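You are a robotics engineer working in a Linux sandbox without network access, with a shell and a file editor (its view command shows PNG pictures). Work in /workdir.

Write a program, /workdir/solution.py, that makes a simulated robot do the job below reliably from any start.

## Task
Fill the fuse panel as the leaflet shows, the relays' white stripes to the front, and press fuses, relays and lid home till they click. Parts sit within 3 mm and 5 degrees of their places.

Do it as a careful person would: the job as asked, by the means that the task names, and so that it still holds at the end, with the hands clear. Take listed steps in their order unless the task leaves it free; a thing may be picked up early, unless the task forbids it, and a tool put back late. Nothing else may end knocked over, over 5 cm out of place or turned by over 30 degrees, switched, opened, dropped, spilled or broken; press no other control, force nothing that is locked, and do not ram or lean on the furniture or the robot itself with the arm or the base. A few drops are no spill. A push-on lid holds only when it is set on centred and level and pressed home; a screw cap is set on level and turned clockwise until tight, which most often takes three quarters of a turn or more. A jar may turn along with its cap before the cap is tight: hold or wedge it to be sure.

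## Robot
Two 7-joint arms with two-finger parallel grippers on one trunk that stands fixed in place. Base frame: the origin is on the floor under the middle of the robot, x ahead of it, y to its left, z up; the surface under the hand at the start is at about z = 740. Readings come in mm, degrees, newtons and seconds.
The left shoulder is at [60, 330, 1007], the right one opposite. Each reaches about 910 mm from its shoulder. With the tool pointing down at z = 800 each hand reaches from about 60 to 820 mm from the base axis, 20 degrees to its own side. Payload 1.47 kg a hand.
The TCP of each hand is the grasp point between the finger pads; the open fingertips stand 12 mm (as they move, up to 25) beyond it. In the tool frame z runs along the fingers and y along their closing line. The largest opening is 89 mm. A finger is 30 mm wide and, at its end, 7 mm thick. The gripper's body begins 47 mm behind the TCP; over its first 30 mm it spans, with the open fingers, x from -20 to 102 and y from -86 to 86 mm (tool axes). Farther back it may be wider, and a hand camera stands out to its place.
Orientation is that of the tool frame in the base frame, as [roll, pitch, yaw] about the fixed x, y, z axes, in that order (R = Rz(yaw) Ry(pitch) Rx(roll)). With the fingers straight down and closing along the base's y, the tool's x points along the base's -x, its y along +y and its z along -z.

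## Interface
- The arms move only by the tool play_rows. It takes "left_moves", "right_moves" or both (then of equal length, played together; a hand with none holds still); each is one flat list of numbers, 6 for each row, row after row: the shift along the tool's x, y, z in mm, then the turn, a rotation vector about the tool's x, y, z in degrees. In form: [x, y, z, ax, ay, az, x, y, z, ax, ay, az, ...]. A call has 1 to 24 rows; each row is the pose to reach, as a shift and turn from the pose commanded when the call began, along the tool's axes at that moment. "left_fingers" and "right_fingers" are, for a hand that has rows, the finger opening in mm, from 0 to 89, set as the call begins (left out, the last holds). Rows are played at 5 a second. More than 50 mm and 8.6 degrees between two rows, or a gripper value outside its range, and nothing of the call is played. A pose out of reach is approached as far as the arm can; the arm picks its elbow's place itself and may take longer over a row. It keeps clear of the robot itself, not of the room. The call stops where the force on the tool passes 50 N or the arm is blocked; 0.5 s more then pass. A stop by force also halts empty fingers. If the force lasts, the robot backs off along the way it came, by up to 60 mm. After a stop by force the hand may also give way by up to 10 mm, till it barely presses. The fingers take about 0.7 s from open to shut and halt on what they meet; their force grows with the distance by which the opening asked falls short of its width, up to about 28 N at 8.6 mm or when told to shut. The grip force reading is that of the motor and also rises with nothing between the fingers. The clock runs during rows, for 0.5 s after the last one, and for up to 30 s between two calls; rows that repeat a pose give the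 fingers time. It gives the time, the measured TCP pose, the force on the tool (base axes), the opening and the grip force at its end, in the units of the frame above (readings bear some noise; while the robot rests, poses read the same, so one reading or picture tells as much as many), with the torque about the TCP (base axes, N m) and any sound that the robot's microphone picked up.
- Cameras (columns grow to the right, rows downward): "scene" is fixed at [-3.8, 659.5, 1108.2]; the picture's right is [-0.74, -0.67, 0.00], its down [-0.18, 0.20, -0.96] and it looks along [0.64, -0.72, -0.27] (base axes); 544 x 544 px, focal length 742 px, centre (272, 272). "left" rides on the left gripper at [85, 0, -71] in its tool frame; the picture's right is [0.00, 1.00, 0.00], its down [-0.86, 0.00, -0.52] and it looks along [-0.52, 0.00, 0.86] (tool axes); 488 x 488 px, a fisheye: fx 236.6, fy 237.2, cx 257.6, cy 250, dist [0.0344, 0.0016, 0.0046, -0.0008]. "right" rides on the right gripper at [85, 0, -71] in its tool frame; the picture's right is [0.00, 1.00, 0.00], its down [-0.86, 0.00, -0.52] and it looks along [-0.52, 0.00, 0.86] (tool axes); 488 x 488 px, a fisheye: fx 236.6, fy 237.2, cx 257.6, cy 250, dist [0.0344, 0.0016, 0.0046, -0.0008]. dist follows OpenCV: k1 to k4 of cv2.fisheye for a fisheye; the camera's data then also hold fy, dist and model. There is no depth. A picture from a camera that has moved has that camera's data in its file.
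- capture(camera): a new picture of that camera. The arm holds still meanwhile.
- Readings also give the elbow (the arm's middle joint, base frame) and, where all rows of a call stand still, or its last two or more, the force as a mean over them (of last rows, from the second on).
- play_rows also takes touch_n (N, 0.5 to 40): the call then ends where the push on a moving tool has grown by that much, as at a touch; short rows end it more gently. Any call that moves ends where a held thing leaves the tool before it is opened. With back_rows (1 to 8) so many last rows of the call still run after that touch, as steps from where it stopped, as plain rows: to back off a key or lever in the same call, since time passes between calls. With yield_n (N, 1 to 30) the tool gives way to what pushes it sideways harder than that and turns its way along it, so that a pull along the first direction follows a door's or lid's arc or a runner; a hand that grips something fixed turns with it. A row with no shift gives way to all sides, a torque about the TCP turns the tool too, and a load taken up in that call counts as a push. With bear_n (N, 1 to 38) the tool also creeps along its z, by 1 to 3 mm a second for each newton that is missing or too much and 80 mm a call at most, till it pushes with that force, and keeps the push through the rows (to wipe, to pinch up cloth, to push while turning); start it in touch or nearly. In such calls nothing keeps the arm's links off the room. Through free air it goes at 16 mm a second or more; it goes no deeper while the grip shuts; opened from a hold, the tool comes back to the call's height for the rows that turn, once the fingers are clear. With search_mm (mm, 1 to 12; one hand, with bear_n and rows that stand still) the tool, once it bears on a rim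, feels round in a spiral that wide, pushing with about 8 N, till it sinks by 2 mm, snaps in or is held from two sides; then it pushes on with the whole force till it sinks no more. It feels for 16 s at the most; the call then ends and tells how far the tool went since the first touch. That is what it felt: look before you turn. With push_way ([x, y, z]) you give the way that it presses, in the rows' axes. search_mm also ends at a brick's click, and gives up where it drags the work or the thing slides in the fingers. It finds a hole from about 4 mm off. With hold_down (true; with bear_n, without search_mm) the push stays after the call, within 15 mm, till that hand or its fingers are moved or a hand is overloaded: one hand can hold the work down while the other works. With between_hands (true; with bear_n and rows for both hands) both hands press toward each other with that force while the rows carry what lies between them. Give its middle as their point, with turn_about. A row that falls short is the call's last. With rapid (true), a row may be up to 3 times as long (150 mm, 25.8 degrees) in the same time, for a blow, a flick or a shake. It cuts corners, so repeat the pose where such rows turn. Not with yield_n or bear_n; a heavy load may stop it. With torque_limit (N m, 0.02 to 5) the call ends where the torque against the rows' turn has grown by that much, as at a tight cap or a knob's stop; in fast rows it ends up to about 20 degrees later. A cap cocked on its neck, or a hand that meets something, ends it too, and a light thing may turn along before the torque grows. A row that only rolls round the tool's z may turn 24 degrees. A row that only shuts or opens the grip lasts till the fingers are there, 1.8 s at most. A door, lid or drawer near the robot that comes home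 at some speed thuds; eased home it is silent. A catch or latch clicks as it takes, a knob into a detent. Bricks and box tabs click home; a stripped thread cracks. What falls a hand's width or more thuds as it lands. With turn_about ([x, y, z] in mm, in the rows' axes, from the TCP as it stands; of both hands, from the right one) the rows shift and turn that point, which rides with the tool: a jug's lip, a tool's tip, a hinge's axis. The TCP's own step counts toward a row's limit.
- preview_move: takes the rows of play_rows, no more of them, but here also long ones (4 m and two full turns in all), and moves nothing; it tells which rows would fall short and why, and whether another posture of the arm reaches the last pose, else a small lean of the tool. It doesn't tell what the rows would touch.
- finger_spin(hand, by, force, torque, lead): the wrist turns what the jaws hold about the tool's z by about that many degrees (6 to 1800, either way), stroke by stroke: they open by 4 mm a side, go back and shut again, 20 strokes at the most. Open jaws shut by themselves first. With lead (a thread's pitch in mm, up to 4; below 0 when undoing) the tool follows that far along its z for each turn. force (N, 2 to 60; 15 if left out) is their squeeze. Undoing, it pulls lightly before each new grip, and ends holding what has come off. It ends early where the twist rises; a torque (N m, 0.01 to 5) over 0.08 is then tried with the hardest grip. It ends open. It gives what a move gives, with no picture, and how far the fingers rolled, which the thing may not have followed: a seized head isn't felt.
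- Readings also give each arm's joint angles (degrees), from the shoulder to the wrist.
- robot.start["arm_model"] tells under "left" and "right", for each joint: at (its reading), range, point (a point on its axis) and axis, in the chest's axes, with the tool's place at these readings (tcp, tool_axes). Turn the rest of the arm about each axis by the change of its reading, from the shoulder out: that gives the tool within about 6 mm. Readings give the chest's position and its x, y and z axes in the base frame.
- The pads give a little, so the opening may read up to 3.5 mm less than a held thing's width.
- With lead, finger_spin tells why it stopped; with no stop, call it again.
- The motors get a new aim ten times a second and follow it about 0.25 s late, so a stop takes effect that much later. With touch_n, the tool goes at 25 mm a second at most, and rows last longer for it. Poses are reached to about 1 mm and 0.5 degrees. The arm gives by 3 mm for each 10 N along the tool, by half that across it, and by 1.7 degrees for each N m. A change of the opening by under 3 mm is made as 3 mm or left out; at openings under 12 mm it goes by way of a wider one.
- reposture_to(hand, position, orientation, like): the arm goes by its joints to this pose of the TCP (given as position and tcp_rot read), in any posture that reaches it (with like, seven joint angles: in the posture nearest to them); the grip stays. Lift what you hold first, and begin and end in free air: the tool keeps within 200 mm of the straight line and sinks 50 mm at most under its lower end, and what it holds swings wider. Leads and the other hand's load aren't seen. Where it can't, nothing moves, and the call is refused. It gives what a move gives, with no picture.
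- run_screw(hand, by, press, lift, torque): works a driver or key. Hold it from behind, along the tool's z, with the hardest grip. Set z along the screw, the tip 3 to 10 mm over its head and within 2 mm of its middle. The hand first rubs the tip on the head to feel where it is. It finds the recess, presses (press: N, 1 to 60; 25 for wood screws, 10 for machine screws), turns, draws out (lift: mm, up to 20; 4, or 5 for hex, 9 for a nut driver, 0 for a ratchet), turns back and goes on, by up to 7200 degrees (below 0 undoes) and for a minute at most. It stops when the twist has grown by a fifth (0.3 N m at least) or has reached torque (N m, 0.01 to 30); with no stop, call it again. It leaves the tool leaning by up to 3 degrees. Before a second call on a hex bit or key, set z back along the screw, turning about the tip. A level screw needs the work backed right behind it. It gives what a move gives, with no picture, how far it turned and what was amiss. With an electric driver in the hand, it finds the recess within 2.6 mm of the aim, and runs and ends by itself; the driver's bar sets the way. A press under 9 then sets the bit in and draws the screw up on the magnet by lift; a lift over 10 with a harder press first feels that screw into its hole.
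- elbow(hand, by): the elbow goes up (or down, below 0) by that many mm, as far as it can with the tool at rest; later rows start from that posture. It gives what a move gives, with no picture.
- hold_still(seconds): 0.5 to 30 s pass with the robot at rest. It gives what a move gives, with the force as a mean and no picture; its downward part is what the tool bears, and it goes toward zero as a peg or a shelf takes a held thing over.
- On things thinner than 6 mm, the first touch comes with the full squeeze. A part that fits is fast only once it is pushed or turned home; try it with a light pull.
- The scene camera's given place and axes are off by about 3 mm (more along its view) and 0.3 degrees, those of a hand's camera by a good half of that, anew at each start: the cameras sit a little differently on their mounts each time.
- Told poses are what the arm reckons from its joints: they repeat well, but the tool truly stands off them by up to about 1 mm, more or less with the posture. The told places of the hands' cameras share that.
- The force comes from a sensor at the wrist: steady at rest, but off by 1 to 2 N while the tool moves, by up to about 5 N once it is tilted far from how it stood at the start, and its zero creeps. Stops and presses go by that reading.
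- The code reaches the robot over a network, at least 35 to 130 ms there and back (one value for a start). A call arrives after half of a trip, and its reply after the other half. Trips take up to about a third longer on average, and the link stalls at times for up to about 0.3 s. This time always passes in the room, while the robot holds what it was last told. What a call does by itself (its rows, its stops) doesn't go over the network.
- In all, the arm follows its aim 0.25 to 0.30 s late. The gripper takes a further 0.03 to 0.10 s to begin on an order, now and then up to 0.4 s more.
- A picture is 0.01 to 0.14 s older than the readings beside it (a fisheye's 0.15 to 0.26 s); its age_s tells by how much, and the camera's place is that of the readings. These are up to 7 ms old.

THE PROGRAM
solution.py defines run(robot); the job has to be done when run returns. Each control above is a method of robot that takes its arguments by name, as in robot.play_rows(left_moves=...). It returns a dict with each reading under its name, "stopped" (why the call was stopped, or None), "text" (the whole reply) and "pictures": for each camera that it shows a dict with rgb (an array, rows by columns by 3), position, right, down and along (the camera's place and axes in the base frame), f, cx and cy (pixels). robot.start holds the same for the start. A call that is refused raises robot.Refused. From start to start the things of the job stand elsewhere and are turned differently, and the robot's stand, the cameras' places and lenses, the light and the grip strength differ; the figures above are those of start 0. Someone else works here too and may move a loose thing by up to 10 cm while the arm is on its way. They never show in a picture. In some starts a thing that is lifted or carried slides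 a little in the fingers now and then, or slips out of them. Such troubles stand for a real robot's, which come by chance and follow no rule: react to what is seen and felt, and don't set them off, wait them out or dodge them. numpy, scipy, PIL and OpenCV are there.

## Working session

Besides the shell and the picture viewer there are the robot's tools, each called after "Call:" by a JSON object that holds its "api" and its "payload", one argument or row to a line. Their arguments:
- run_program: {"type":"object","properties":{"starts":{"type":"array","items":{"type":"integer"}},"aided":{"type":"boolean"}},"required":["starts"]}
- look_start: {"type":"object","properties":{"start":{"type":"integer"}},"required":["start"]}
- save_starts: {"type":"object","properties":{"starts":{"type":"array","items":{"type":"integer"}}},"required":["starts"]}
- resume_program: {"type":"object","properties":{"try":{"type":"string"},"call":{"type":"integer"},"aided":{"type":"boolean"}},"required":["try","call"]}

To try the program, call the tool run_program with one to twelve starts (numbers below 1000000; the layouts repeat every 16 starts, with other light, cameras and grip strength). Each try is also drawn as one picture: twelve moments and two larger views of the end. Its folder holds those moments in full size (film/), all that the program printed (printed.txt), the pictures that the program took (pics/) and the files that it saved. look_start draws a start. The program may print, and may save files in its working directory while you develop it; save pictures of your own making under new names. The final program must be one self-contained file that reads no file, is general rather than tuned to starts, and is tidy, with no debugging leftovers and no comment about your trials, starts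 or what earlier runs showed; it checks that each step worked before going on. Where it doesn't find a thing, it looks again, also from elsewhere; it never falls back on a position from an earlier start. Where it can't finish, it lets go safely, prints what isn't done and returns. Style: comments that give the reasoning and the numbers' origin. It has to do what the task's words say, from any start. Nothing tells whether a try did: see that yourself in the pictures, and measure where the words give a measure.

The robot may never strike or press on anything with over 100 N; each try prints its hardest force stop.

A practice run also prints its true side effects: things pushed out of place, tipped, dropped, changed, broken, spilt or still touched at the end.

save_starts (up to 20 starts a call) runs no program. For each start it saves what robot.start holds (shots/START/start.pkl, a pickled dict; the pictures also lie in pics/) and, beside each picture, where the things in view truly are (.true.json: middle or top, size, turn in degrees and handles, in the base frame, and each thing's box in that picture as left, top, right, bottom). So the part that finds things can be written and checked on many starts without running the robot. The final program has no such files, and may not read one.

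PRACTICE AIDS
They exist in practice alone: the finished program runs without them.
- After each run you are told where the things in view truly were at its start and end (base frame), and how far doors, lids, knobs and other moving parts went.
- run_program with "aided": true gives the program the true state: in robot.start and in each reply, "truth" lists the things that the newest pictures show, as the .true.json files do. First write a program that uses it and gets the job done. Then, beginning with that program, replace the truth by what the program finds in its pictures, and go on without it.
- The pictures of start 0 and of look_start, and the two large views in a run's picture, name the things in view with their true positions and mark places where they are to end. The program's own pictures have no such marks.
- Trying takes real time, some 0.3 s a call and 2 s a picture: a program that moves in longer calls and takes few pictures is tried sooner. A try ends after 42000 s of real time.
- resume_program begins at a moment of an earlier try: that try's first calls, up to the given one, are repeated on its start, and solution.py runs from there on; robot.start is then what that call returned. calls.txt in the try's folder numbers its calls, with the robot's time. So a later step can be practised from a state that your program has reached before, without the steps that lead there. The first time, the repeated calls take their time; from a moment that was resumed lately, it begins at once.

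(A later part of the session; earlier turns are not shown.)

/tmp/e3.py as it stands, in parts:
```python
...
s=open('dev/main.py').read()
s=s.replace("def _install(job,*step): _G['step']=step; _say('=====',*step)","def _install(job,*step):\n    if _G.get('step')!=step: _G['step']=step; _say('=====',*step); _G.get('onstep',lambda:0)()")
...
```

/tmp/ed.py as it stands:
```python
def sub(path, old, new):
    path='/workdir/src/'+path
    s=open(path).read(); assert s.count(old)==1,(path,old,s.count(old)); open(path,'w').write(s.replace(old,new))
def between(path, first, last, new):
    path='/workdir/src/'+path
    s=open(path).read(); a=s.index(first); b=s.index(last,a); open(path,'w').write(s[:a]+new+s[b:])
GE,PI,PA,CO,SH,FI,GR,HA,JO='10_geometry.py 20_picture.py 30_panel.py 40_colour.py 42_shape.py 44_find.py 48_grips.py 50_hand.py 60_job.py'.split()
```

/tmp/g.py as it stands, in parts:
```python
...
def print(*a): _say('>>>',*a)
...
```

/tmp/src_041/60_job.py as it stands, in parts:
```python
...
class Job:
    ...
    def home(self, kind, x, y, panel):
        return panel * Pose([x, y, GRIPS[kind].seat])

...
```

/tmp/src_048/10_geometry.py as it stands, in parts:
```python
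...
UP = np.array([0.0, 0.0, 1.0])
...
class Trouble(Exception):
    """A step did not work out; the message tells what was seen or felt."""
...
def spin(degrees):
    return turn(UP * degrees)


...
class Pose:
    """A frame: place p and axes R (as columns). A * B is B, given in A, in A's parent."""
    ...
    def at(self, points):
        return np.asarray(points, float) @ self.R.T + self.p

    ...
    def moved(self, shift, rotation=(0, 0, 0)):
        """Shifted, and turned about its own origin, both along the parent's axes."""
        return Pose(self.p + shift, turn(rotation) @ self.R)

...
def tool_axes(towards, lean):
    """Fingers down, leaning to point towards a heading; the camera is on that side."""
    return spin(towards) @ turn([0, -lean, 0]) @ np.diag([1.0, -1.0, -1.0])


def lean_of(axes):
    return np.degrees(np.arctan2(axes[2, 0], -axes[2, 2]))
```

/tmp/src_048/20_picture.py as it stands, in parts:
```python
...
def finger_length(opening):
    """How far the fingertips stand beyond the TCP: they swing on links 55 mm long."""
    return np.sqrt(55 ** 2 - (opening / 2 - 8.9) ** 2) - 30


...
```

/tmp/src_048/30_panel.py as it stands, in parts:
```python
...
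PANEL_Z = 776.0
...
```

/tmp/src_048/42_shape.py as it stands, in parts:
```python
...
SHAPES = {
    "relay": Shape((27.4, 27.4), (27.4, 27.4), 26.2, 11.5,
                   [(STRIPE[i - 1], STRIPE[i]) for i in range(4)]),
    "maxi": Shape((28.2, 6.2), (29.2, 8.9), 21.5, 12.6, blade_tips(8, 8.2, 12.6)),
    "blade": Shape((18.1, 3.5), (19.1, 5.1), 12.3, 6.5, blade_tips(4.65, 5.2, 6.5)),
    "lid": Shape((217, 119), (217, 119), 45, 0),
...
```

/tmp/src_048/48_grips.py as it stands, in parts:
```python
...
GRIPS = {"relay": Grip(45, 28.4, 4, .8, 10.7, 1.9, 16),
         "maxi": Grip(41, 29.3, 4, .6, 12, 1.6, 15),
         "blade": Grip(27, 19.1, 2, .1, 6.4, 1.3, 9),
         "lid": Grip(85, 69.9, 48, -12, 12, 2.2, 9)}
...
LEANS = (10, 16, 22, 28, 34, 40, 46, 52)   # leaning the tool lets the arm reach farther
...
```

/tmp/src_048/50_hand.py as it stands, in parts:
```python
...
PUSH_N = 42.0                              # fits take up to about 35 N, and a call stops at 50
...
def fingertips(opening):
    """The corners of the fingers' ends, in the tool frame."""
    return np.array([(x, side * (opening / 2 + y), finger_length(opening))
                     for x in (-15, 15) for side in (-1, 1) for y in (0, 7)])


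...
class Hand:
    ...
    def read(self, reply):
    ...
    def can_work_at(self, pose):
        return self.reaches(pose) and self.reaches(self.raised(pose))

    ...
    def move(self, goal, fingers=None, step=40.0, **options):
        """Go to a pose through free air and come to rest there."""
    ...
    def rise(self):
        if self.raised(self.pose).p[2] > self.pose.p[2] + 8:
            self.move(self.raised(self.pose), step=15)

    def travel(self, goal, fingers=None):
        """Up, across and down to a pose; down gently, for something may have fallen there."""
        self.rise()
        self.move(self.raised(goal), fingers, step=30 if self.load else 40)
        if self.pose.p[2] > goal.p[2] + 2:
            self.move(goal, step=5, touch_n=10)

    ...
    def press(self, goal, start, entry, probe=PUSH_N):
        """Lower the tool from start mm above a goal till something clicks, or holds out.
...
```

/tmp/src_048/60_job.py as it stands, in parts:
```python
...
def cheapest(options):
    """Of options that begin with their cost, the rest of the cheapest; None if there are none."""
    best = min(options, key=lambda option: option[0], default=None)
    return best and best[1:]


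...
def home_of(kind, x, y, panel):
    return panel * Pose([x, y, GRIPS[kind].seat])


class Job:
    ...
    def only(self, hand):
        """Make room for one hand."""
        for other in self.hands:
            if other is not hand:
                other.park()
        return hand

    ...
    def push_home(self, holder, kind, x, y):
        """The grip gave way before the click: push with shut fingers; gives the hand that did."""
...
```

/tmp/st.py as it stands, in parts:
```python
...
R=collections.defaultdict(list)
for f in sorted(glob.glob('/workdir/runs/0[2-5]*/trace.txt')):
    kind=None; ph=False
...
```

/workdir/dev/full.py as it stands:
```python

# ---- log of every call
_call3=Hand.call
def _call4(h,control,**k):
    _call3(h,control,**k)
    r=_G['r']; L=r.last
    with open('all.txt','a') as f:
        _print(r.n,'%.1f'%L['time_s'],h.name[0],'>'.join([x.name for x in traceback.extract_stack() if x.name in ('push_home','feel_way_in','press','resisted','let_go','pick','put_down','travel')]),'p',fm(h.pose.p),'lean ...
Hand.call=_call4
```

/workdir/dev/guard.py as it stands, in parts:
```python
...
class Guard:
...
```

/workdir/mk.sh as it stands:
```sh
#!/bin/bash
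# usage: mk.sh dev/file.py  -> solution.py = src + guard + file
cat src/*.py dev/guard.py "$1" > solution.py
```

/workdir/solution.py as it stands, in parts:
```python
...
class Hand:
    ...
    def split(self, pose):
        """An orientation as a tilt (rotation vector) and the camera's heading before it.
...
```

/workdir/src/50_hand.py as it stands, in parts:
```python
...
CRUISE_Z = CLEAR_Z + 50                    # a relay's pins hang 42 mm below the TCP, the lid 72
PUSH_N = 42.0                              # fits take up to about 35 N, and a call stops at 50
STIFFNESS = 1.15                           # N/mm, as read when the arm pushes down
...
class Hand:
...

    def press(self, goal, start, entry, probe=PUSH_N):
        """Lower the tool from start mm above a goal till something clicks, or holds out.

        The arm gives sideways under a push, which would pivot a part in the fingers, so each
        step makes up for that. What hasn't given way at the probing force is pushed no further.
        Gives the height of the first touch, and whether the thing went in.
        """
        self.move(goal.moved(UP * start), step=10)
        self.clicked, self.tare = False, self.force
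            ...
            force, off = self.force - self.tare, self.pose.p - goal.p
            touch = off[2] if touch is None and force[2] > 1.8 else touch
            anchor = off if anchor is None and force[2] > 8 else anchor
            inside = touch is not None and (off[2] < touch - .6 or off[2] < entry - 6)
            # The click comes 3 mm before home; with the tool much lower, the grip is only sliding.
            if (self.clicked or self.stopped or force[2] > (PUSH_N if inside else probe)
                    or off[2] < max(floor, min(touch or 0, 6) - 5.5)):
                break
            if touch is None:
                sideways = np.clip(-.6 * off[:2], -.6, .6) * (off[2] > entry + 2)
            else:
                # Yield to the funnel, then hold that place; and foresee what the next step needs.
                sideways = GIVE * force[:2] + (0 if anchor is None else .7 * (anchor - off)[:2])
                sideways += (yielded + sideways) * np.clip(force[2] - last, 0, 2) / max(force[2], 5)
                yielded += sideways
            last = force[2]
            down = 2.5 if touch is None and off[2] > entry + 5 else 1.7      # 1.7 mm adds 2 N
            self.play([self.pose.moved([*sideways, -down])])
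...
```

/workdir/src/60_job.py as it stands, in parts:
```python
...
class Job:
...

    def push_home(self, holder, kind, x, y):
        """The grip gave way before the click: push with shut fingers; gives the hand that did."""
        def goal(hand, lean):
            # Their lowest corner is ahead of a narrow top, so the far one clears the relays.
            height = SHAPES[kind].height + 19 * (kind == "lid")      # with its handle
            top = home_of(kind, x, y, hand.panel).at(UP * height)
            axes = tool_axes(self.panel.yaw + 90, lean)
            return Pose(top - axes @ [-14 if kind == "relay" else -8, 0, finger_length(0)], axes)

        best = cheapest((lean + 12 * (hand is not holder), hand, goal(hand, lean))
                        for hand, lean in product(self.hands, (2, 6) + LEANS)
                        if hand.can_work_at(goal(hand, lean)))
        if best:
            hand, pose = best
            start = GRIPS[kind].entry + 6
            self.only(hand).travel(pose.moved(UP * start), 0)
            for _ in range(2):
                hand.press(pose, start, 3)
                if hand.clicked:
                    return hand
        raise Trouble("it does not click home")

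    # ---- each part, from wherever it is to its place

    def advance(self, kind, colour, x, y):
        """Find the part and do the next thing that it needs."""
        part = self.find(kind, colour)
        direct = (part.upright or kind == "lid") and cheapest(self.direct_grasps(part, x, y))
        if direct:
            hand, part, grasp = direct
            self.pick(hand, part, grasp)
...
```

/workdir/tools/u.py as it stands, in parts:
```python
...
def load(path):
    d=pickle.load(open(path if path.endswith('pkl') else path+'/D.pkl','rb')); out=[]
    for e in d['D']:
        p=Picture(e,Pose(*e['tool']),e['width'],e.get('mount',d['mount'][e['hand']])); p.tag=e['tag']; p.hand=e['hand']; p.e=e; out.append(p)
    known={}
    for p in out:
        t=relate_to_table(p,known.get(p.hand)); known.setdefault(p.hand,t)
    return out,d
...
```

Call:
{"api": "resume_program", "payload": {
  "try": "049_start717",
  "call": 676
}}

```text
start 717: the program ran to its end; ended at 896 s after 0 calls; force stops 0; side effects: fb maxi is still touched; picture: runs/059_start717/film.png
truly, at the start (base frame, mm): grey relay middle [533.0, -329.0, 759.0], turned -71.0 degrees; black relay middle [408.0, -395.0, 759.0], turned -118.0 degrees; green relay middle [481.0, -192.0, 754.0], turned -115.0 degrees; green maxi fuse middle [729.0, 169.0, 764.0], turned -63.0 degrees; blue maxi fuse middle [702.0, 223.0, 764.0], turned -63.0 degrees; red blade fuse middle [595.0, 189.0, 757.0], turned -97.0 degrees; orange blade fuse middle [546.0, 149.0, 757.0], turned -97.0 degrees; yellow blade fuse middle [584.0, 98.0, 757.0], turned -97.0 degrees; blue blade fuse middle [557.0, 241.0, 757.0], turned -97.0 degrees; blue blade fuse middle [589.0, 144.0, 757.0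], turned -97.0 degrees; white blade fuse middle [540.0, 104.0, 757.0], turned -97.0 degrees; red blade fuse middle [551.0, 195.0, 757.0], turned -97.0 degrees; yellow blade fuse middle [601.0, 235.0, 757.0], turned -97.0 degrees; panel lid middle [761.0, -362.0, 772.0], turned -34.0 degrees; long fuse holder middle [570.0, 169.0, 747.0], turned -97.0 degrees; short fuse holder middle [716.0, 196.0, 750.0], turned -63.0 degrees
truly, at the end (base frame, mm): grey relay middle [670.0, -14.0, 784.0], turned -90.0 degrees; black relay middle [670.0, -80.0, 784.0], turned -90.0 degrees; green relay middle [670.0, -146.0, 784.0], turned -90.0 degrees; green maxi fuse middle [628.0, -155.0, 780.0], turned -90.0 degrees; blue maxi fuse middle [497.0, -139.0, 744.0], turned 139.0 degrees; red blade fuse middle [595.0, 189.0, 757.0], turned -97.0 degrees; orange blade fuse middle [546.0, 149.0, 757.0], turned -97.0 degrees; yellow blade fuse middle [584.0, 98.0, 757.0], turned -97.0 degrees; blue blade fuse middle [557.0, 241.0, 757.0], turned -97.0 degrees; blue blade fuse middle [589.0, 144.0, 757.0], turned -97.0 degrees; white blade fuse middle [540.0, 104.0, 757.0], turned -97.0 degrees; red blade fuse middle [551.0, 195.0, 757.0], turned -97.0 degrees; yellow blade fuse middle [601.0, 235.0, 757.0], turned -97.0 degrees; panel lid middle [761.0, -362.0, 772.0], turned -34.0 degrees; long fuse holder middle [570.0, 169.0, 747.0], turned -97.0 degrees; short fuse holder middle [716.0, 196.0, 750.0], turned -63.0 degrees
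time_s: 896.3
left_position: [603.4, -155.4, 818.9]
left_tcp_rot: [179.0, -12.0, 0.4]
left_wrist_force: [-2.5, 0.6, 23.4]
left_torque: [0.03, -0.48, -0.01]
left_width: 0.0
left_grasp_force: 22.1
left_elbow: [266.0, 150.8, 1127.0]
stops so far: 1
```

Call:
{"api": "resume_program", "payload": {
  "try": "049_start717",
  "call": 677
}}

```text
start 717: the program ran to its end; ended at 897 s after 0 calls; force stops 1, the hardest at 110 N; side effects: none; picture: runs/060_start717/film.png
truly, at the start (base frame, mm): grey relay middle [533.0, -329.0, 759.0], turned -71.0 degrees; black relay middle [408.0, -395.0, 759.0], turned -118.0 degrees; green relay middle [481.0, -192.0, 754.0], turned -115.0 degrees; green maxi fuse middle [729.0, 169.0, 764.0], turned -63.0 degrees; blue maxi fuse middle [702.0, 223.0, 764.0], turned -63.0 degrees; red blade fuse middle [595.0, 189.0, 757.0], turned -97.0 degrees; orange blade fuse middle [546.0, 149.0, 757.0], turned -97.0 degrees; yellow blade fuse middle [584.0, 98.0, 757.0], turned -97.0 degrees; blue blade fuse middle [557.0, 241.0, 757.0], turned -97.0 degrees; blue blade fuse middle [589.0, 144.0, 757.0], turned -97.0 degrees; white blade fuse middle [540.0, 104.0, 757.0], turned -97.0 degrees; red blade fuse middle [551.0, 195.0, 757.0], turned -97.0 degrees; yellow blade fuse middle [601.0, 235.0, 757.0], turned -97.0 degrees; panel lid middle [761.0, -362.0, 772.0], turned -34.0 degrees; long fuse holder middle [570.0, 169.0, 747.0], turned -97.0 degrees; short fuse holder middle [716.0, 196.0, 750.0], turned -63.0 degrees
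truly, at the end (base frame, mm): grey relay middle [670.0, -14.0, 784.0], turned -90.0 degrees; black relay middle [670.0, -80.0, 784.0], turned -90.0 degrees; green relay middle [670.0, -146.0, 784.0], turned -90.0 degrees; green maxi fuse middle [628.0, -155.0, 780.0], turned -90.0 degrees; blue maxi fuse middle [497.0, -139.0, 744.0], turned 139.0 degrees; red blade fuse middle [595.0, 189.0, 757.0], turned -97.0 degrees; orange blade fuse middle [546.0, 149.0, 757.0], turned -97.0 degrees; yellow blade fuse middle [584.0, 98.0, 757.0], turned -97.0 degrees; blue blade fuse middle [557.0, 241.0, 757.0], turned -97.0 degrees; blue blade fuse middle [589.0, 144.0, 757.0], turned -97.0 degrees; white blade fuse middle [540.0, 104.0, 757.0], turned -97.0 degrees; red blade fuse middle [551.0, 195.0, 757.0], turned -97.0 degrees; yellow blade fuse middle [601.0, 235.0, 757.0], turned -97.0 degrees; panel lid middle [761.0, -362.0, 772.0], turned -34.0 degrees; long fuse holder middle [570.0, 169.0, 747.0], turned -97.0 degrees; short fuse holder middle [716.0, 196.0, 750.0], turned -63.0 degrees
time_s: 897.4
left_position: [599.1, -152.0, 803.7]
left_tcp_rot: [179.8, -10.3, 0.3]
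left_wrist_force: [-1.0, 0.4, 2.6]
left_torque: [0.06, -0.03, 0.01]
left_width: 0.0
left_grasp_force: 14.8
left_elbow: [268.0, 149.8, 1121.0]
stops so far: 2, the hardest at 110 N
stopped in row 1 (left hand): the force on the tool passed its limit at 110 N (the readings are from after the stop); the commanded pose is now the measured one
```

```bash
cd /workdir && cp /tmp/final_048.py solution.py
```

```text
(no output)
```

```bash
cd /workdir && cat >> /tmp/st.py <<'EOF'
print('+++++ push_home: touch height, height at the top force')
for k,v in sorted(R.items()):
    if not k[1]: continue
    t=[P[0][0] for res,P,n,l in v]; m=[P[-1][0] for res,P,n,l in v]; lo=[min(p[0] for p in P) for res,P,n,l in v]
    print(k,'touch',np.percentile(t,[0,5,50,95,100]),'at top force',np.percentile(m,[0,5,50,95,100]),'lowest',np.percentile(lo,[0,5,50]))
print('in-grip presses that ended "in" or clicked: height at which the force first passed the probe')
pr=dict(blade=9,maxi=15,relay=16,lid=9)
for k,v in sorted(R.items()):
    if k[1]: continue
    for want in ('CLICK','in'):
        h=[next((p[0] for p in P if p[1]>pr[k[0]]),None) for res,P,n,l in v if res==want and 'start205' not in n]
        h=np.array([x for x in h if x is not None])
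        if len(h): print(k[0],want,len(h),np.percentile(h,[5,50,95,99,100]).round(1),'>=7:',(h>=7).sum(),'>=7.5:',(h>=7.5).sum(),'>=8:',(h>=8).sum())
EOF
python3 /tmp/st.py | sed -n '/+++++/,$p'; sed -n 74,80p src/42_shape.py; cat /tmp/ed.py
```

```text
SHAPES = {
    "relay": Shape((27.4, 27.4), (27.4, 27.4), 26.2, 11.5,
                   [(STRIPE[i - 1], STRIPE[i]) for i in range(4)]),
    "maxi": Shape((28.2, 6.2), (29.2, 8.9), 21.5, 12.6, blade_tips(8, 8.2, 12.6)),
    "blade": Shape((18.1, 3.5), (19.1, 5.1), 12.3, 6.5, blade_tips(4.65, 5.2, 6.5)),
    "lid": Shape((217, 119), (217, 119), 45, 0),
    # These two are obstacles: with a margin, but not on top, where fingers may rest.
def sub(path, old, new):
    path='/workdir/src/'+path
    s=open(path).read(); assert s.count(old)==1,(path,old,s.count(old)); open(path,'w').write(s.replace(old,new))
def between(path, first, last, new):
    path='/workdir/src/'+path
    s=open(path).read(); a=s.index(first); b=s.index(last,a); open(path,'w').write(s[:a]+new+s[b:])
GE,PI,PA,CO,SH,FI,GR,HA,JO='10_geometry.py 20_picture.py 30_panel.py 40_colour.py 42_shape.py 44_find.py 48_grips.py 50_hand.py 60_job.py'.split()Traceback (most recent call last):
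  File "/tmp/st.py", line 13, in <module>
    for k,v in sorted(R.items()):
               ~~~~~~^^^^^^^^^^^
TypeError: '<' not supported between instances of 'NoneType' and 'str'
```

```bash
cd /workdir && sed -i "s#runs/0\[2-5\]\*/trace.txt')):#runs/0[2-5]*/trace.txt')):\n    if '052_' in f: continue#" /tmp/st.py && python3 /tmp/st.py | sed -n '/+++++/,$p'
```

```text
+++++ push_home: touch height, height at the top force
('blade', True) touch [-0.5   1.42  3.7   4.76  6.1 ] at top force [-0.9   0.54  3.1   4.    5.2 ] lowest [-3.7  -0.76  2.9 ]
('maxi', True) touch [-0.9  0.8  1.9  4.   4.9] at top force [-2.4 -0.2  0.3  3.7  4. ] lowest [-2.4 -0.2  0.3]
('relay', True) touch [4. 4. 4. 4. 4.] at top force [1.6 1.6 1.6 1.6 1.6] lowest [1.6 1.6 1.6]
in-grip presses that ended "in" or clicked: height at which the force first passed the probe
blade CLICK 340 [4.1 5.1 6.9 7.9 8.6] >=7: 16 >=7.5: 6 >=8: 4
blade in 145 [0.8 5.1 7.1 7.9 8.1] >=7: 9 >=7.5: 5 >=8: 2
lid CLICK 58 [1.3 1.7 2.2 4.3 7. ] >=7: 1 >=7.5: 0 >=8: 0
maxi CLICK 78 [ 1.4  2.8  5.1  9.8 10.9] >=7: 3 >=7.5: 3 >=8: 3
maxi in 8 [0.4 1.2 9.1 9.2 9.2] >=7: 2 >=7.5: 2 >=8: 2
relay CLICK 232 [2.6 3.7 4.8 7.  7.7] >=7: 3 >=7.5: 1 >=8: 0
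relay in 1 [-0.3 -0.3 -0.3 -0.3 -0.3] >=7: 0 >=7.5: 0 >=8: 0
```

```bash
cd /workdir && python3 - <<'EOF'
exec(open('/tmp/ed.py').read())
sub(HA,'PUSH_N = 42.0 ','PUSH_N = 40.0 ')
between(HA,'    def press(self','            if touch is None:\n                sideways','''    def press(self, goal, start, entry, probe):
        """Lower the tool from start mm above a goal till something clicks, or holds out.

        The arm gives sideways under a push, which would pivot a part in the fingers, so each
        step makes up for that. It is also a spring, which strikes the panel if what it bears
        on slips away: only a thing that is nearly home gets more than the probing force.
        Gives the height of the first touch, and whether the thing went in.
        """
        self.move(goal.moved(UP * start), step=10)
        self.clicked, self.tare = False, self.force
        floor = PANEL_Z + .5 - goal.at(fingertips(self.width))[:, 2].min()
        # The click comes 3 mm before home. Bare fingers that get much lower have missed the part.
        deep, bottom = 6, -3.5
        touch, anchor, yielded, last = None, None, np.zeros(2), 0
        for _ in range(60):
            force, off = self.force - self.tare, self.pose.p - goal.p
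            touch = off[2] if touch is None and force[2] > 1.8 else touch
            anchor = off if anchor is None and force[2] > 8 else anchor
            if self.load:
                # A load's height is less sure: it has to sink, and lower down it is only sliding.
                deep, bottom = np.clip((touch or 0) - .6, entry - 6, 8), min(touch or 0, 6) - 5.5
            inside = touch is not None and off[2] < deep
            if (self.clicked or self.stopped or force[2] > (PUSH_N if inside else probe)
                    or off[2] < max(floor, bottom)):
                break
''')
between(JO,'    def push_home(','    # ---- each part','''    def push_home(self, holder, kind, x, y):
        """The grip gave way before the click: push with shut fingers; gives the hand that did."""
        def goal(hand, lean):
            # On a fuse their far corner is 20 mm behind its middle; the next row begins at 22.5.
            height = SHAPES[kind].height + 19 * (kind == "lid")      # with its handle
            top = home_of(kind, x, y, hand.panel).at(UP * height)
            axes = tool_axes(self.panel.yaw + 90, lean)
            return Pose(top - axes @ [-14 if kind == "relay" else -5, 0, finger_length(0)], axes)

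        best = cheapest((lean + 12 * (hand is not holder), hand, goal(hand, lean))
                        for hand, lean in product(self.hands, (2, 6) + LEANS)
                        if hand.can_work_at(goal(hand, lean)))
        if best:
            hand, pose = best
            start = GRIPS[kind].entry + 6
            self.only(hand).travel(pose.moved(UP * start), 0)
            hand.press(pose, start, 3, GRIPS[kind].probe)
            if hand.clicked:
                return hand
        raise Trouble("it does not click home")

''')
EOF
cat > dev/gone.py <<'EOF'

def run(robot):
    r=_G['r']=Guard(robot,400,600); _G['step']=("maxi","blue",75,-38.5); _G['k']=0
    job=Job(r); h=job.hands[1]
    for dx in (0,1.5):
        job.panel=Pose([640+dx,-80,PANEL_Z],spin(-90))
        for g in job.hands: g.panel=job.panel
        for holder in job.hands[::-1]:
            try: job.push_home(holder,"maxi",75,-38.5)
            except Trouble as t: print(t, holder.name, 'lean %.0f'%lean_of(holder.pose.R), holder.pose.p)
            holder.rise()
EOF
cat dev/main.py dev/full.py dev/gone.py > /tmp/g.py && ./mk.sh /tmp/g.py
```

```text
(no output)
```

Call:
{"api": "resume_program", "payload": {
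  "try": "049_start717",
  "call": 654,
  "aided": true
}}

```text
start 717: the program ran to its end; ended at 966 s after 75 calls; force stops 0; side effects: none; picture: runs/061_start717/film.png
truly, at the start (base frame, mm): grey relay middle [533.0, -329.0, 759.0], turned -71.0 degrees; black relay middle [408.0, -395.0, 759.0], turned -118.0 degrees; green relay middle [481.0, -192.0, 754.0], turned -115.0 degrees; green maxi fuse middle [729.0, 169.0, 764.0], turned -63.0 degrees; blue maxi fuse middle [702.0, 223.0, 764.0], turned -63.0 degrees; red blade fuse middle [595.0, 189.0, 757.0], turned -97.0 degrees; orange blade fuse middle [546.0, 149.0, 757.0], turned -97.0 degrees; yellow blade fuse middle [584.0, 98.0, 757.0], turned -97.0 degrees; blue blade fuse middle [557.0, 241.0, 757.0], turned -97.0 degrees; blue blade fuse middle [589.0, 144.0, 757.0], turned -97.0 degrees; white blade fuse middle [540.0, 104.0, 757.0], turned -97.0 degrees; red blade fuse middle [551.0, 195.0, 757.0], turned -97.0 degrees; yellow blade fuse middle [601.0, 235.0, 757.0], turned -97.0 degrees; panel lid middle [761.0, -362.0, 772.0], turned -34.0 degrees; long fuse holder middle [570.0, 169.0, 747.0], turned -97.0 degrees; short fuse holder middle [716.0, 196.0, 750.0], turned -63.0 degrees
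truly, at the end (base frame, mm): grey relay middle [670.0, -14.0, 784.0], turned -90.0 degrees; black relay middle [670.0, -80.0, 784.0], turned -90.0 degrees; green relay middle [670.0, -146.0, 784.0], turned -90.0 degrees; green maxi fuse middle [628.0, -155.0, 780.0], turned -90.0 degrees; blue maxi fuse middle [497.0, -139.0, 744.0], turned 139.0 degrees; red blade fuse middle [595.0, 189.0, 757.0], turned -97.0 degrees; orange blade fuse middle [546.0, 149.0, 757.0], turned -97.0 degrees; yellow blade fuse middle [584.0, 98.0, 757.0], turned -97.0 degrees; blue blade fuse middle [557.0, 241.0, 757.0], turned -97.0 degrees; blue blade fuse middle [589.0, 144.0, 757.0], turned -97.0 degrees; white blade fuse middle [540.0, 104.0, 757.0], turned -97.0 degrees; red blade fuse middle [551.0, 195.0, 757.0], turned -97.0 degrees; yellow blade fuse middle [601.0, 235.0, 757.0], turned -97.0 degrees; panel lid middle [761.0, -362.0, 772.0], turned -34.0 degrees; long fuse holder middle [570.0, 169.0, 747.0], turned -97.0 degrees; short fuse holder middle [716.0, 196.0, 750.0], turned -63.0 degrees
```

```bash
cd /workdir && d=runs/$(ls runs | tail -1); cut -c1-250 $d/trace.txt; cat > dev/allpush.py <<'EOF'

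# ---- stress: every part is left to the push with shut fingers
_p0=Hand.press
def _p1(h,*a):
    global PUSH_N
    PUSH_N=(12.0 if h.load.kind!='relay' else 17.0) if h.load else 40.0
    return _p0(h,*a)
Hand.press=_p1
EOF
cat dev/main.py dev/full.py dev/allpush.py > /tmp/g.py && ./mk.sh /tmp/g.py
```

```text
[0 879s] push_home
[16 894s] press miss xy -0.0 0.1 | -4.6/0 8.3/0 side 0.4 drift 0.0 true 497 -139 744 t90
[16 894s] >>> it does not click home left lean 10 [ 602.2 -154.9  818.3]
[17 895s] push_home
[34 916s] press miss xy -0.1 0.2 | -4.3/-0 8.3/0 side 0.6 drift 0.0 true 497 -139 744 t90
[34 916s] >>> it does not click home right lean 2 [ 605.5 -154.8  818.2]
[35 918s] push_home
[53 940s] press miss xy 0.2 -0.3 | -4.7/0 -5.2/0 side 0.4 drift 0.0 true 497 -139 744 t90
[53 940s] >>> it does not click home left lean 10 [ 603.9 -155.3  818.2]
[54 941s] push_home
[74 965s] press miss xy 0.1 -0.1 | -5.8/-0 10.1/0 side 0.3 drift 0.0 true 497 -139 744 t90
[74 965s] >>> it does not click home right lean 2 [ 607.2 -155.1  816.7]
```

Call:
{"api": "run_program", "payload": {
  "starts": [14,103,201],
  "aided": true
}}

```text
start 14: the program crashed; ended at 2871 s after 2512 calls; force stops 1, the hardest at 58 N; side effects: none; picture: runs/062_start14/film.png
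truly, at the start (base frame, mm): grey relay middle [476.0, -195.0, 759.0], turned -85.0 degrees; black relay middle [468.0, -337.0, 759.0], turned -85.0 degrees; green relay middle [502.0, -258.0, 754.0], turned 161.0 degrees; green maxi fuse middle [685.0, 165.0, 764.0], turned -74.0 degrees; blue maxi fuse middle [669.0, 222.0, 764.0], turned -74.0 degrees; red blade fuse middle [597.0, 282.0, 757.0], turned -87.0 degrees; orange blade fuse middle [555.0, 234.0, 757.0], turned -87.0 degrees; yellow blade fuse middle [601.0, 190.0, 757.0], turned -87.0 degrees; blue blade fuse middle [550.0, 325.0, 757.0], turned -87.0 degrees; blue blade fuse middle [599.0, 236.0, 757.0], turned -87.0 degrees; white blade fuse middle [557.0, 188.0, 757.0], turned -87.0 degrees; red blade fuse middle [553.0, 280.0, 757.0], turned -87.0 degrees; yellow blade fuse middle [594.0, 328.0, 757.0], turned -87.0 degrees; panel lid middle [686.0, -327.0, 772.0], turned -104.0 degrees; long fuse holder middle [576.0, 258.0, 747.0], turned -87.0 degrees
truly, at the end (base frame, mm): grey relay middle [670.0, 36.0, 784.0], turned -90.0 degrees; black relay middle [670.0, -30.0, 784.0], turned -90.0 degrees; green relay middle [670.0, -96.0, 784.0], turned -90.0 degrees; green maxi fuse middle [628.0, -105.0, 781.0], turned -90.0 degrees; blue maxi fuse middle [601.0, -105.0, 781.0], turned -90.0 degrees; red blade fuse middle [597.0, 282.0, 757.0], turned -87.0 degrees; orange blade fuse middle [555.0, 234.0, 757.0], turned -87.0 degrees; yellow blade fuse middle [601.0, 190.0, 757.0], turned -87.0 degrees; blue blade fuse middle [550.0, 325.0, 757.0], turned -87.0 degrees; blue blade fuse middle [599.0, 236.0, 757.0], turned -87.0 degrees; white blade fuse middle [557.0, 188.0, 757.0],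 turned -87.0 degrees; red blade fuse middle [532.0, 56.0, 743.0], turned -120.0 degrees; yellow blade fuse middle [594.0, 328.0, 757.0], turned -87.0 degrees; panel lid middle [686.0, -327.0, 772.0], turned -104.0 degrees; long fuse holder middle [576.0, 258.0, 747.0], turned -87.0 degrees; short fuse holder middle [677.0, 193.0, 750.0], turned -74.0 degrees
budget spent

start 103: the program crashed; ended at 3024 s after 2339 calls; force stops 1, the hardest at 50 N; side effects: fb fuse is still touched; picture: runs/062_start103/film.png
truly, at the start (base frame, mm): grey relay middle [432.0, -293.0, 759.0], turned -121.0 degrees; black relay middle [473.0, -384.0, 754.0], turned -116.0 degrees; green relay middle [489.0, -201.0, 759.0], turned -79.0 degrees; green maxi fuse middle [644.0, 152.0, 764.0], turned -127.0 degrees; blue maxi fuse middle [680.0, 200.0, 764.0], turned -127.0 degrees; red blade fuse middle [528.0, 258.0, 757.0], turned -104.0 degrees; orange blade fuse middle [474.0, 224.0, 757.0], turned -104.0 degrees; yellow blade fuse middle [505.0, 169.0, 757.0], turned -104.0 degrees; blue blade fuse middle [497.0, 314.0, 757.0], turned -104.0 degrees; blue blade fuse middle [517.0, 213.0, 757.0], turned -104.0 degrees; white blade fuse middle [463.0, 180.0, 757.0], turned -104.0 degrees; red blade fuse middle [486.0, 269.0, 757.0], turned -104.0 degrees; yellow blade fuse middle [540.0, 303.0, 757.0], turned -104.0 degrees; panel lid middle [652.0, -334.0, 772.0], turned -98.0 degrees; long fuse holder middle [501.0, 241.0, 747.0], turned -104.0 degrees; short fuse holder middle [662.0, 176.0, 750.0], turned -127.0 degrees
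truly, at the end (base frame, mm): grey relay middle [670.0, 36.0, 784.0], turned -89.0 degrees; black relay middle [670.0, -30.0, 784.0], turned -90.0 degrees; green relay middle [670.0, -96.0, 784.0], turned -90.0 degrees; green maxi fuse middle [628.0, -105.0, 781.0], turned -90.0 degrees; blue maxi fuse middle [601.0, -105.0, 781.0], turned -90.0 degrees; red blade fuse middle [528.0, 258.0, 757.0], turned -104.0 degrees; orange blade fuse middle [474.0, 224.0, 757.0], turned -104.0 degrees; yellow blade fuse middle [505.0, 169.0, 757.0], turned -104.0 degrees; blue blade fuse middle [497.0, 314.0, 757.0], turned -104.0 degrees; blue blade fuse middle [517.0, 213.0, 757.0], turned -104.0 degrees; white blade fuse middle [463.0, 180.0, 757.0], turned -104.0 degrees; red blade fuse middle [679.0, -29.0, 812.0], turned 90.0 degrees; yellow blade fuse middle [540.0, 303.0, 757.0], turned -104.0 degrees; panel lid middle [652.0, -334.0, 772.0], turned -98.0 degrees; short fuse holder middle [662.0, 176.0, 750.0], turned -127.0 degrees; leaflet middle [900.0, -26.0, 873.0], turned -97.0 degrees
budget spent

start 201: the program crashed; ended at 3128 s after 2427 calls; force stops 1, the hardest at 50 N; side effects: none; picture: runs/062_start201/film.png
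truly, at the start (base frame, mm): grey relay middle [523.0, -346.0, 754.0], turned 27.0 degrees; black relay middle [608.0, -476.0, 754.0], turned -123.0 degrees; green relay middle [637.0, -342.0, 754.0], turned 85.0 degrees; green maxi fuse middle [742.0, 162.0, 764.0], turned -89.0 degrees; blue maxi fuse middle [740.0, 222.0, 764.0], turned -89.0 degrees; red blade fuse middle [647.0, 152.0, 757.0], turned -121.0 degrees; orange blade fuse middle [585.0, 135.0, 757.0], turned -121.0 degrees; yellow blade fuse middle [599.0, 73.0, 757.0], turned -121.0 degrees; blue blade fuse middle [633.0, 214.0, 757.0], turned -121.0 degrees; blue blade fuse middle [623.0, 112.0, 757.0], turned -121.0 degrees; white blade fuse middle [562.0, 96.0, 757.0], turned -121.0 degrees; red blade fuse middle [609.0, 175.0, 757.0], turned -121.0 degrees; yellow blade fuse middle [671.0, 191.0, 757.0], turned -121.0 degrees; panel lid middle [768.0, -441.0, 772.0], turned -106.0 degrees; long fuse holder middle [616.0, 143.0, 747.0], turned -121.0 degrees; short fuse holder middle [741.0, 192.0, 750.0], turned -89.0 degrees
truly, at the end (base frame, mm): grey relay middle [720.0, -64.0, 784.0], turned -90.0 degrees; black relay middle [720.0, -130.0, 784.0], turned -90.0 degrees; green relay middle [720.0, -196.0, 784.0], turned -90.0 degrees; green maxi fuse middle [678.0, -205.0, 782.0], turned -90.0 degrees; blue maxi fuse middle [651.0, -205.0, 781.0], turned -90.0 degrees; red blade fuse middle [647.0, 152.0, 757.0], turned -121.0 degrees; orange blade fuse middle [585.0, 135.0, 757.0], turned -121.0 degrees; yellow blade fuse middle [599.0, 73.0, 757.0], turned -121.0 degrees; blue blade fuse middle [633.0, 214.0, 757.0], turned -121.0 degrees; blue blade fuse middle [623.0, 112.0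, 757.0], turned -121.0 degrees; white blade fuse middle [562.0, 96.0, 757.0], turned -121.0 degrees; red blade fuse middle [574.0, -53.0, 743.0], turned -126.0 degrees; yellow blade fuse middle [671.0, 191.0, 757.0], turned -121.0 degrees; panel lid middle [768.0, -441.0, 772.0], turned -106.0 degrees; long fuse holder middle [616.0, 143.0, 747.0], turned -121.0 degrees; short fuse holder middle [741.0, 192.0, 750.0], turned -89.0 degrees
budget spent
```

```bash
cd /workdir && cat src/*.py > solution.py; for d in $(ls -d runs/* | tail -3); do echo == $d; grep -A1 -E "push_home|>>>|  #" $d/trace.txt | grep -v -E "^--|push_home$|check|examine" | cut -c1-150 | sed 's/\[.*s\] //' ; done
```

```text
== runs/062_start103
press CLICK xy -0.2 -0.4 | 5.7/2 5.7/5 5.6/6 5.7/8 5.7/9 5.7/13 5.5/18 5.2/23 4.2/26 0.3/8 4.2/29 side 2.1 drift 1.7 true 670 36 784 t0
press CLICK xy 0.0 0.0 | 5.6/3 5.6/4 5.6/6 5.6/8 5.6/10 5.6/13 5.5/19 5.0/23 4.6/29 4.6/29 side 2.0 drift 1.4 true 670 -30 784 t0
   # stops so far: 1, the hardest at 50 N ['g', 'push_home', '_p1', 'g', 'press']
press CLICK xy 0.4 0.0 | 5.7/3 5.7/6 5.7/6 5.7/8 5.7/11 5.6/14 5.2/19 4.5/25 4.3/26 side 1.9 drift 1.4 true 670 -96 784 t0
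press CLICK xy 0.1 -0.2 | 0.5/4 0.5/7 0.5/8 0.4/10 0.4/11 -1.6/12 -2.9/12 side 1.8 drift 0.7 true 628 -105 781 t1
press CLICK xy 0.6 -0.3 | 2.7/3 2.6/5 2.6/6 2.5/8 2.4/10 1.9/13 0.8/17 -3.3/17 0.6/20 side 2.8 drift 2.1 true 601 -105 781 t1
>>> red blade: it does not find its way in
put down 535 55 lean 45 head -30 q 46 15 -19 146 -13 -26 13
>>> red blade: it does not find its way in
put down 535 55 lean 45 head 39 q 50 22 -16 133 -19 -21 19
>>> red blade: it has turned in the fingers
put down 500 55 lean 45 head -32 q 39 11 -8 151 -3 -28 3
>>> red blade: it has turned in the fingers
put down 500 55 lean 45 head -32 q 54 12 -25 151 -11 -28 12
>>> red blade: it does not find its way in
put down 535 55 lean 45 head -30 q 42 15 -15 145 -10 -25 10
>>> red blade: it does not find its way in
put down 535 55 lean 0 head -30 q 23 24 8 104 -4 52 3
>>> red blade: it has turned in the fingers
>>> While clearing the left hand: it slipped out of the fingers
>>> red blade: it does not find its way in
put down 535 55 lean 45 head -30 q 47 16 -20 145 -15 -26 15
>>> red blade: it slipped out of the fingers
  lost at 626 52 833 left stopped in row 6 (left hand): the held thing left the tool; the commanded pose is now the measured one
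>>> red blade: it does not find its way in
put down 535 55 lean 45 head -30 q 26 15 5 145 2 -25 -2
>>> red blade: it has turned in the fingers
put down 500 55 lean 45 head -32 q 45 12 -15 151 -8 -28 8
>>> red blade: it has turned in the fingers
put down 500 55 lean 45 head -32 q 47 12 -17 152 -8 -28 8
>>> red blade: it has turned in the fingers
put down 500 55 lean 45 head -32 q 31 11 1 151 0 -27 -0
>>> red blade: it has turned in the fingers
put down 500 55 lean 45 head -32 q 53 12 -25 151 -13 -28 13
>>> red blade: it has turned in the fingers
put down 500 55 lean 45 head -32 q 36 11 -4 151 -3 -27 3
>>> red blade: it has turned in the fingers
put down 500 55 lean 45 head -32 q 51 12 -22 151 -10 -28 10
>>> red blade: it has turned in the fingers
put down 500 55 lean 45 head -32 q 52 12 -23 151 -12 -28 12
>>> red blade: it slipped out of the fingers
  lost at 683 -31 810 left stopped in row 4 (left hand): the held thing left the tool; the commanded pose is now the measured one
== runs/062_start14
press CLICK xy 0.0 -0.0 | 5.3/5 5.3/7 5.3/8 5.3/10 5.3/12 5.2/16 5.1/21 4.2/25 4.1/27 side 1.9 drift 1.3 true 670 36 784 t0
   # stops so far: 1, the hardest at 58 N ['g', 'push_home', '_p1', 'g', 'press']
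press CLICK xy 0.1 0.1 | 5.3/3 5.3/6 5.3/8 5.4/8 5.3/11 5.3/14 5.1/20 4.8/24 4.2/30 4.2/30 side 1.8 drift 0.8 true 670 -30 784 t0
>>> green relay: it is no longer where it was seen
press CLICK xy -0.0 0.3 | 5.3/3 5.3/5 5.2/6 5.2/8 5.2/11 5.2/14 5.0/20 4.4/25 4.2/26 side 1.5 drift 0.8 true 670 -96 784 t0
press CLICK xy 0.0 -0.8 | 4.2/3 4.2/5 4.2/6 4.3/8 4.0/10 2.6/12 2.6/12 side 1.8 drift 1.5 true 628 -105 781 t0
press CLICK xy 0.5 0.5 | 5.2/5 5.2/6 5.1/8 5.1/11 5.0/12 4.1/15 4.1/15 side 2.0 drift 1.2 true 601 -105 781 t1
>>> red blade: it does not find its way in
put down 535 55 lean 45 head -30 q 56 16 -32 145 -22 -27 22
>>> red blade: it does not find its way in
put down 535 55 lean 45 head 39 q 44 22 -7 133 -9 -20 9
>>> red blade: it does not find its way in
put down 535 55 lean 45 head -30 q 40 14 -12 147 -7 -26 8
>>> red blade: it does not find its way in
put down 535 55 lean 45 head 39 q 40 22 -1 134 -1 -20 1
>>> red blade: it does not find its way in
put down 535 55 lean 45 head -30 q 30 14 -0 147 -1 -25 0
>>> red blade: it does not find its way in
put down 535 55 lean 45 head 39 q 35 22 6 134 7 -21 -7
>>> red blade: it does not find its way in
put down 535 55 lean 45 head -30 q 48 15 -21 147 -13 -26 14
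>>> red blade: it does not find its way in
put down 535 55 lean 45 head 39 q 36 22 5 134 8 -20 -7
>>> red blade: it does not find its way in
put down 535 55 lean 45 head -30 q 43 14 -15 147 -9 -26 9
== runs/062_start201
>>> grey relay: it is no longer where it was seen
   # stops so far: 1, the hardest at 50 N ['g', 'push_home', '_p1', 'g', 'press']
press CLICK xy 0.6 -0.1 | 5.4/3 5.4/4 5.4/5 5.4/8 5.5/9 5.4/12 5.3/17 4.9/22 4.5/25 side 1.8 drift 1.3 true 720 -64 784 t0
press CLICK xy 0.3 0.2 | 5.2/3 5.1/4 5.2/6 5.1/8 5.1/10 5.0/14 4.7/19 0.4/20 4.2/22 side 2.7 drift 1.3 true 720 -130 784 t1
press CLICK xy 0.0 0.6 | 5.5/3 5.4/6 5.4/6 5.4/9 5.4/11 5.4/14 5.1/20 4.4/25 4.4/25 side 2.5 drift 1.1 true 720 -196 784 t0
press CLICK xy -0.2 0.8 | 3.8/2 3.8/5 3.8/7 3.8/10 4.0/11 2.8/12 side 2.0 drift 1.4 true 678 -205 782 t1
press CLICK xy -0.6 -0.0 | 1.9/2 1.8/5 1.7/8 1.7/11 1.7/12 1.7/12 side 2.0 drift 0.9 true 651 -205 781 t0
>>> red blade: it does not find its way in
put down 570 -50 lean 45 head -37 q 25 26 19 125 33 -18 -33
>>> red blade: it does not find its way in
put down 570 -50 lean 0 head 29 q 12 32 21 93 -13 58 9
>>> red blade: it does not find its way in
put down 570 -50 lean 45 head 29 q 53 21 -31 138 -28 -25 29
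>>> red blade: it does not find its way in
put down 570 -50 lean 0 head -37 q 29 42 11 76 -8 63 5
>>> red blade: it does not find its way in
put down 570 -50 lean 45 head 29 q 59 23 -40 137 -36 -26 38
>>> red blade: it slipped out of the fingers
  lost at 712 -112 834 left stopped in row 19 (left hand): the held thing left the tool; the commanded pose is now the measured one
>>> red blade: it does not find its way in
put down 570 -50 lean 0 head -37 q 39 41 -4 77 3 63 -1
>>> red blade: it does not find its way in
>>> While clearing the right hand: it slipped out of the fingers
>>> red blade: it does not find its way in
put down 570 -50 lean 0 head -37 q 54 44 -25 75 19 65 -10
```

```bash
cd /workdir; for s in 14 103 201; do echo == $s; sed -n '/===== blade red/,$p' runs/062_start$s/trace.txt | grep -E "press|resists" | head -6 | cut -c1-150; sed -n '/===== blade red/,$p' runs/062_start$s/trace.txt | grep -o -E "press [a-zA-Z]+|resists [A-Za-z]+|push_home" | sort | uniq -c | tr '\n' ';'; echo; done; diff /tmp/final_048.py solution.py
```

```text
== 14
[778 937s] press in xy 0.1 -0.2 | 6.5/3 6.0/4 5.7/6 5.2/7 5.2/9 4.7/13 side 2.3 drift 0.4 true 628 53 784 t2
[780 939s]   resists False
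[803 961s] press miss xy 0.3 -0.1 | 3.2/3 3.1/5 3.1/6 3.1/8 3.1/11 3.1/11 side 2.0 drift 1.0 true 629 53 786 t8
[816 971s] press in xy 0.2 -0.1 | 6.9/3 6.0/5 5.8/6 5.7/7 5.6/10 5.2/14 side 2.6 drift 0.4 true 628 53 784 t3
[818 973s]   resists False
[841 995s] press miss xy 0.4 -0.6 | 2.2/4 2.2/6 2.2/9 2.3/10 2.2/2 2.3/10 side 2.5 drift 0.6 true 631 53 786 t2
     31 press in;     47 press miss;     31 resists False;
== 103
[566 657s] press in xy -0.2 -0.5 | 6.8/4 6.3/6 6.1/6 6.0/8 6.0/10 6.0/12 6.0/12 side 2.5 drift 0.6 true 628 52 785 t0
[568 659s]   resists False
[590 680s] press miss xy 0.0 -0.0 | 2.5/2 2.5/4 2.5/7 2.5/10 2.6/0 2.5/10 side 2.8 drift 0.9 true 629 54 786 t8
[600 689s] press miss xy -0.1 0.1 | 6.2/4 6.2/7 6.2/9 6.3/10 6.2/1 6.3/10 side 3.0 drift 0.7 true 627 54 786 t8
[612 699s] press in xy 0.5 -0.8 | 6.8/2 6.4/4 6.1/5 5.5/8 5.5/9 5.2/13 side 2.9 drift 0.4 true 629 53 785 t7
[614 701s]   resists False
     14 press in;     25 press miss;     14 resists False;
== 201
[1113 1507s] press in xy 0.2 -0.1 | 6.0/2 5.5/4 5.4/4 4.8/6 4.6/8 4.5/11 4.4/13 side 2.1 drift 0.6 true 679 -48 785 t4
[1115 1510s]   resists False
[1140 1535s] press in xy 0.1 0.6 | 4.2/2 3.9/4 3.6/5 3.2/6 2.7/8 2.6/10 2.3/13 side 2.0 drift 0.6 true 679 -47 785 t8
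[1142 1537s]   resists False
[1167 1562s] press miss xy 0.6 0.3 | 2.4/3 2.1/5 2.1/7 2.1/9 2.1/10 2.1/10 side 1.7 drift 0.7 true 681 -47 786 t1
[1181 1574s] press in xy -0.1 0.3 | 6.8/2 6.3/4 6.0/5 5.7/7 5.5/8 5.6/11 5.3/13 side 2.3 drift 0.4 true 678 -47 785 t0
     31 press in;      5 press miss;     31 resists False;
942c942
< PUSH_N = 42.0                              # fits take up to about 35 N, and a call stops at 50
---
> PUSH_N = 40.0                              # fits take up to about 35 N, and a call stops at 50
1145c1145
<     def press(self, goal, start, entry, probe=PUSH_N):
---
>     def press(self, goal, start, entry, probe):
1149c1149,1150
<         step makes up for that. What hasn't given way at the probing force is pushed no further.
---
>         step makes up for that. It is also a spring, which strikes the panel if what it bears
>         on slips away: only a thing that is nearly home gets more than the probing force.
1154a1156,1157
>         # The click comes 3 mm before home. Bare fingers that get much lower have missed the part.
>         deep, bottom = 6, -3.5
1160,1161c1163,1166
<             inside = touch is not None and (off[2] < touch - .6 or off[2] < entry - 6)
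<             # The click comes 3 mm before home; with the tool much lower, the grip is only sliding.
---
>             if self.load:
>                 # A load's height is less sure: it has to sink, and lower down it is only sliding.
>                 deep, bottom = np.clip((touch or 0) - .6, entry - 6, 8), min(touch or 0, 6) - 5.5
>             inside = touch is not None and off[2] < deep
1163c1168
<                     or off[2] < max(floor, min(touch or 0, 6) - 5.5)):
---
>                     or off[2] < max(floor, bottom)):
1781c1786
<             # Their lowest corner is ahead of a narrow top, so the far one clears the relays.
---
>             # On a fuse their far corner is 20 mm behind its middle; the next row begins at 22.5.
1785c1790
<             return Pose(top - axes @ [-14 if kind == "relay" else -8, 0, finger_length(0)], axes)
---
>             return Pose(top - axes @ [-14 if kind == "relay" else -5, 0, finger_length(0)], axes)
1794,1797c1799,1801
<             for _ in range(2):
<                 hand.press(pose, start, 3)
<                 if hand.clicked:
<                     return hand
---
>             hand.press(pose, start, 3, GRIPS[kind].probe)
>             if hand.clicked:
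>                 return hand
```

```bash
cd /workdir && python3 - <<'EOF'
exec(open('/tmp/ed.py').read())
sub(HA,'''        # The click comes 3 mm before home. Bare fingers that get much lower have missed the part.
        deep, bottom = 6, -3.5
''','''        # A part waits for its click 2 to 6 mm above home; bare fingers far below that missed it.
        deep, bottom = 7, -3.5
''')
EOF
cat src/*.py > solution.py && cp solution.py /tmp/final_063.py && rm -rf /tmp/src_063 && cp -r src /tmp/src_063 && python3 -c "
import ast;s=open('solution.py').read();ast.parse(s);print(len(s.split('\n')),max(map(len,s.split('\n'))))" && sed -n '1145,1172p' solution.py
```

```text
1868 100
    def press(self, goal, start, entry, probe):
        """Lower the tool from start mm above a goal till something clicks, or holds out.

        The arm gives sideways under a push, which would pivot a part in the fingers, so each
        step makes up for that. It is also a spring, which strikes the panel if what it bears
        on slips away: only a thing that is nearly home gets more than the probing force.
        Gives the height of the first touch, and whether the thing went in.
        """
        self.move(goal.moved(UP * start), step=10)
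        self.clicked, self.tare = False, self.force
        floor = PANEL_Z + .5 - goal.at(fingertips(self.width))[:, 2].min()
        # A part waits for its click 2 to 6 mm above home; bare fingers far below that missed it.
        deep, bottom = 7, -3.5
        touch, anchor, yielded, last = None, None, np.zeros(2), 0
        for _ in range(60):
            force, off = self.force - self.tare, self.pose.p - goal.p
            touch = off[2] if touch is None and force[2] > 1.8 else touch
            anchor = off if anchor is None and force[2] > 8 else anchor
            if self.load:
                # A load's height is less sure: it has to sink, and lower down it is only sliding.
                deep, bottom = np.clip((touch or 0) - .6, entry - 6, 8), min(touch or 0, 6) - 5.5
            inside = touch is not None and off[2] < deep
            if (self.clicked or self.stopped or force[2] > (PUSH_N if inside else probe)
                    or off[2] < max(floor, bottom)):
                break
            if touch is None:
                sideways = np.clip(-.6 * off[:2], -.6, .6) * (off[2] > entry + 2)
            else:
```

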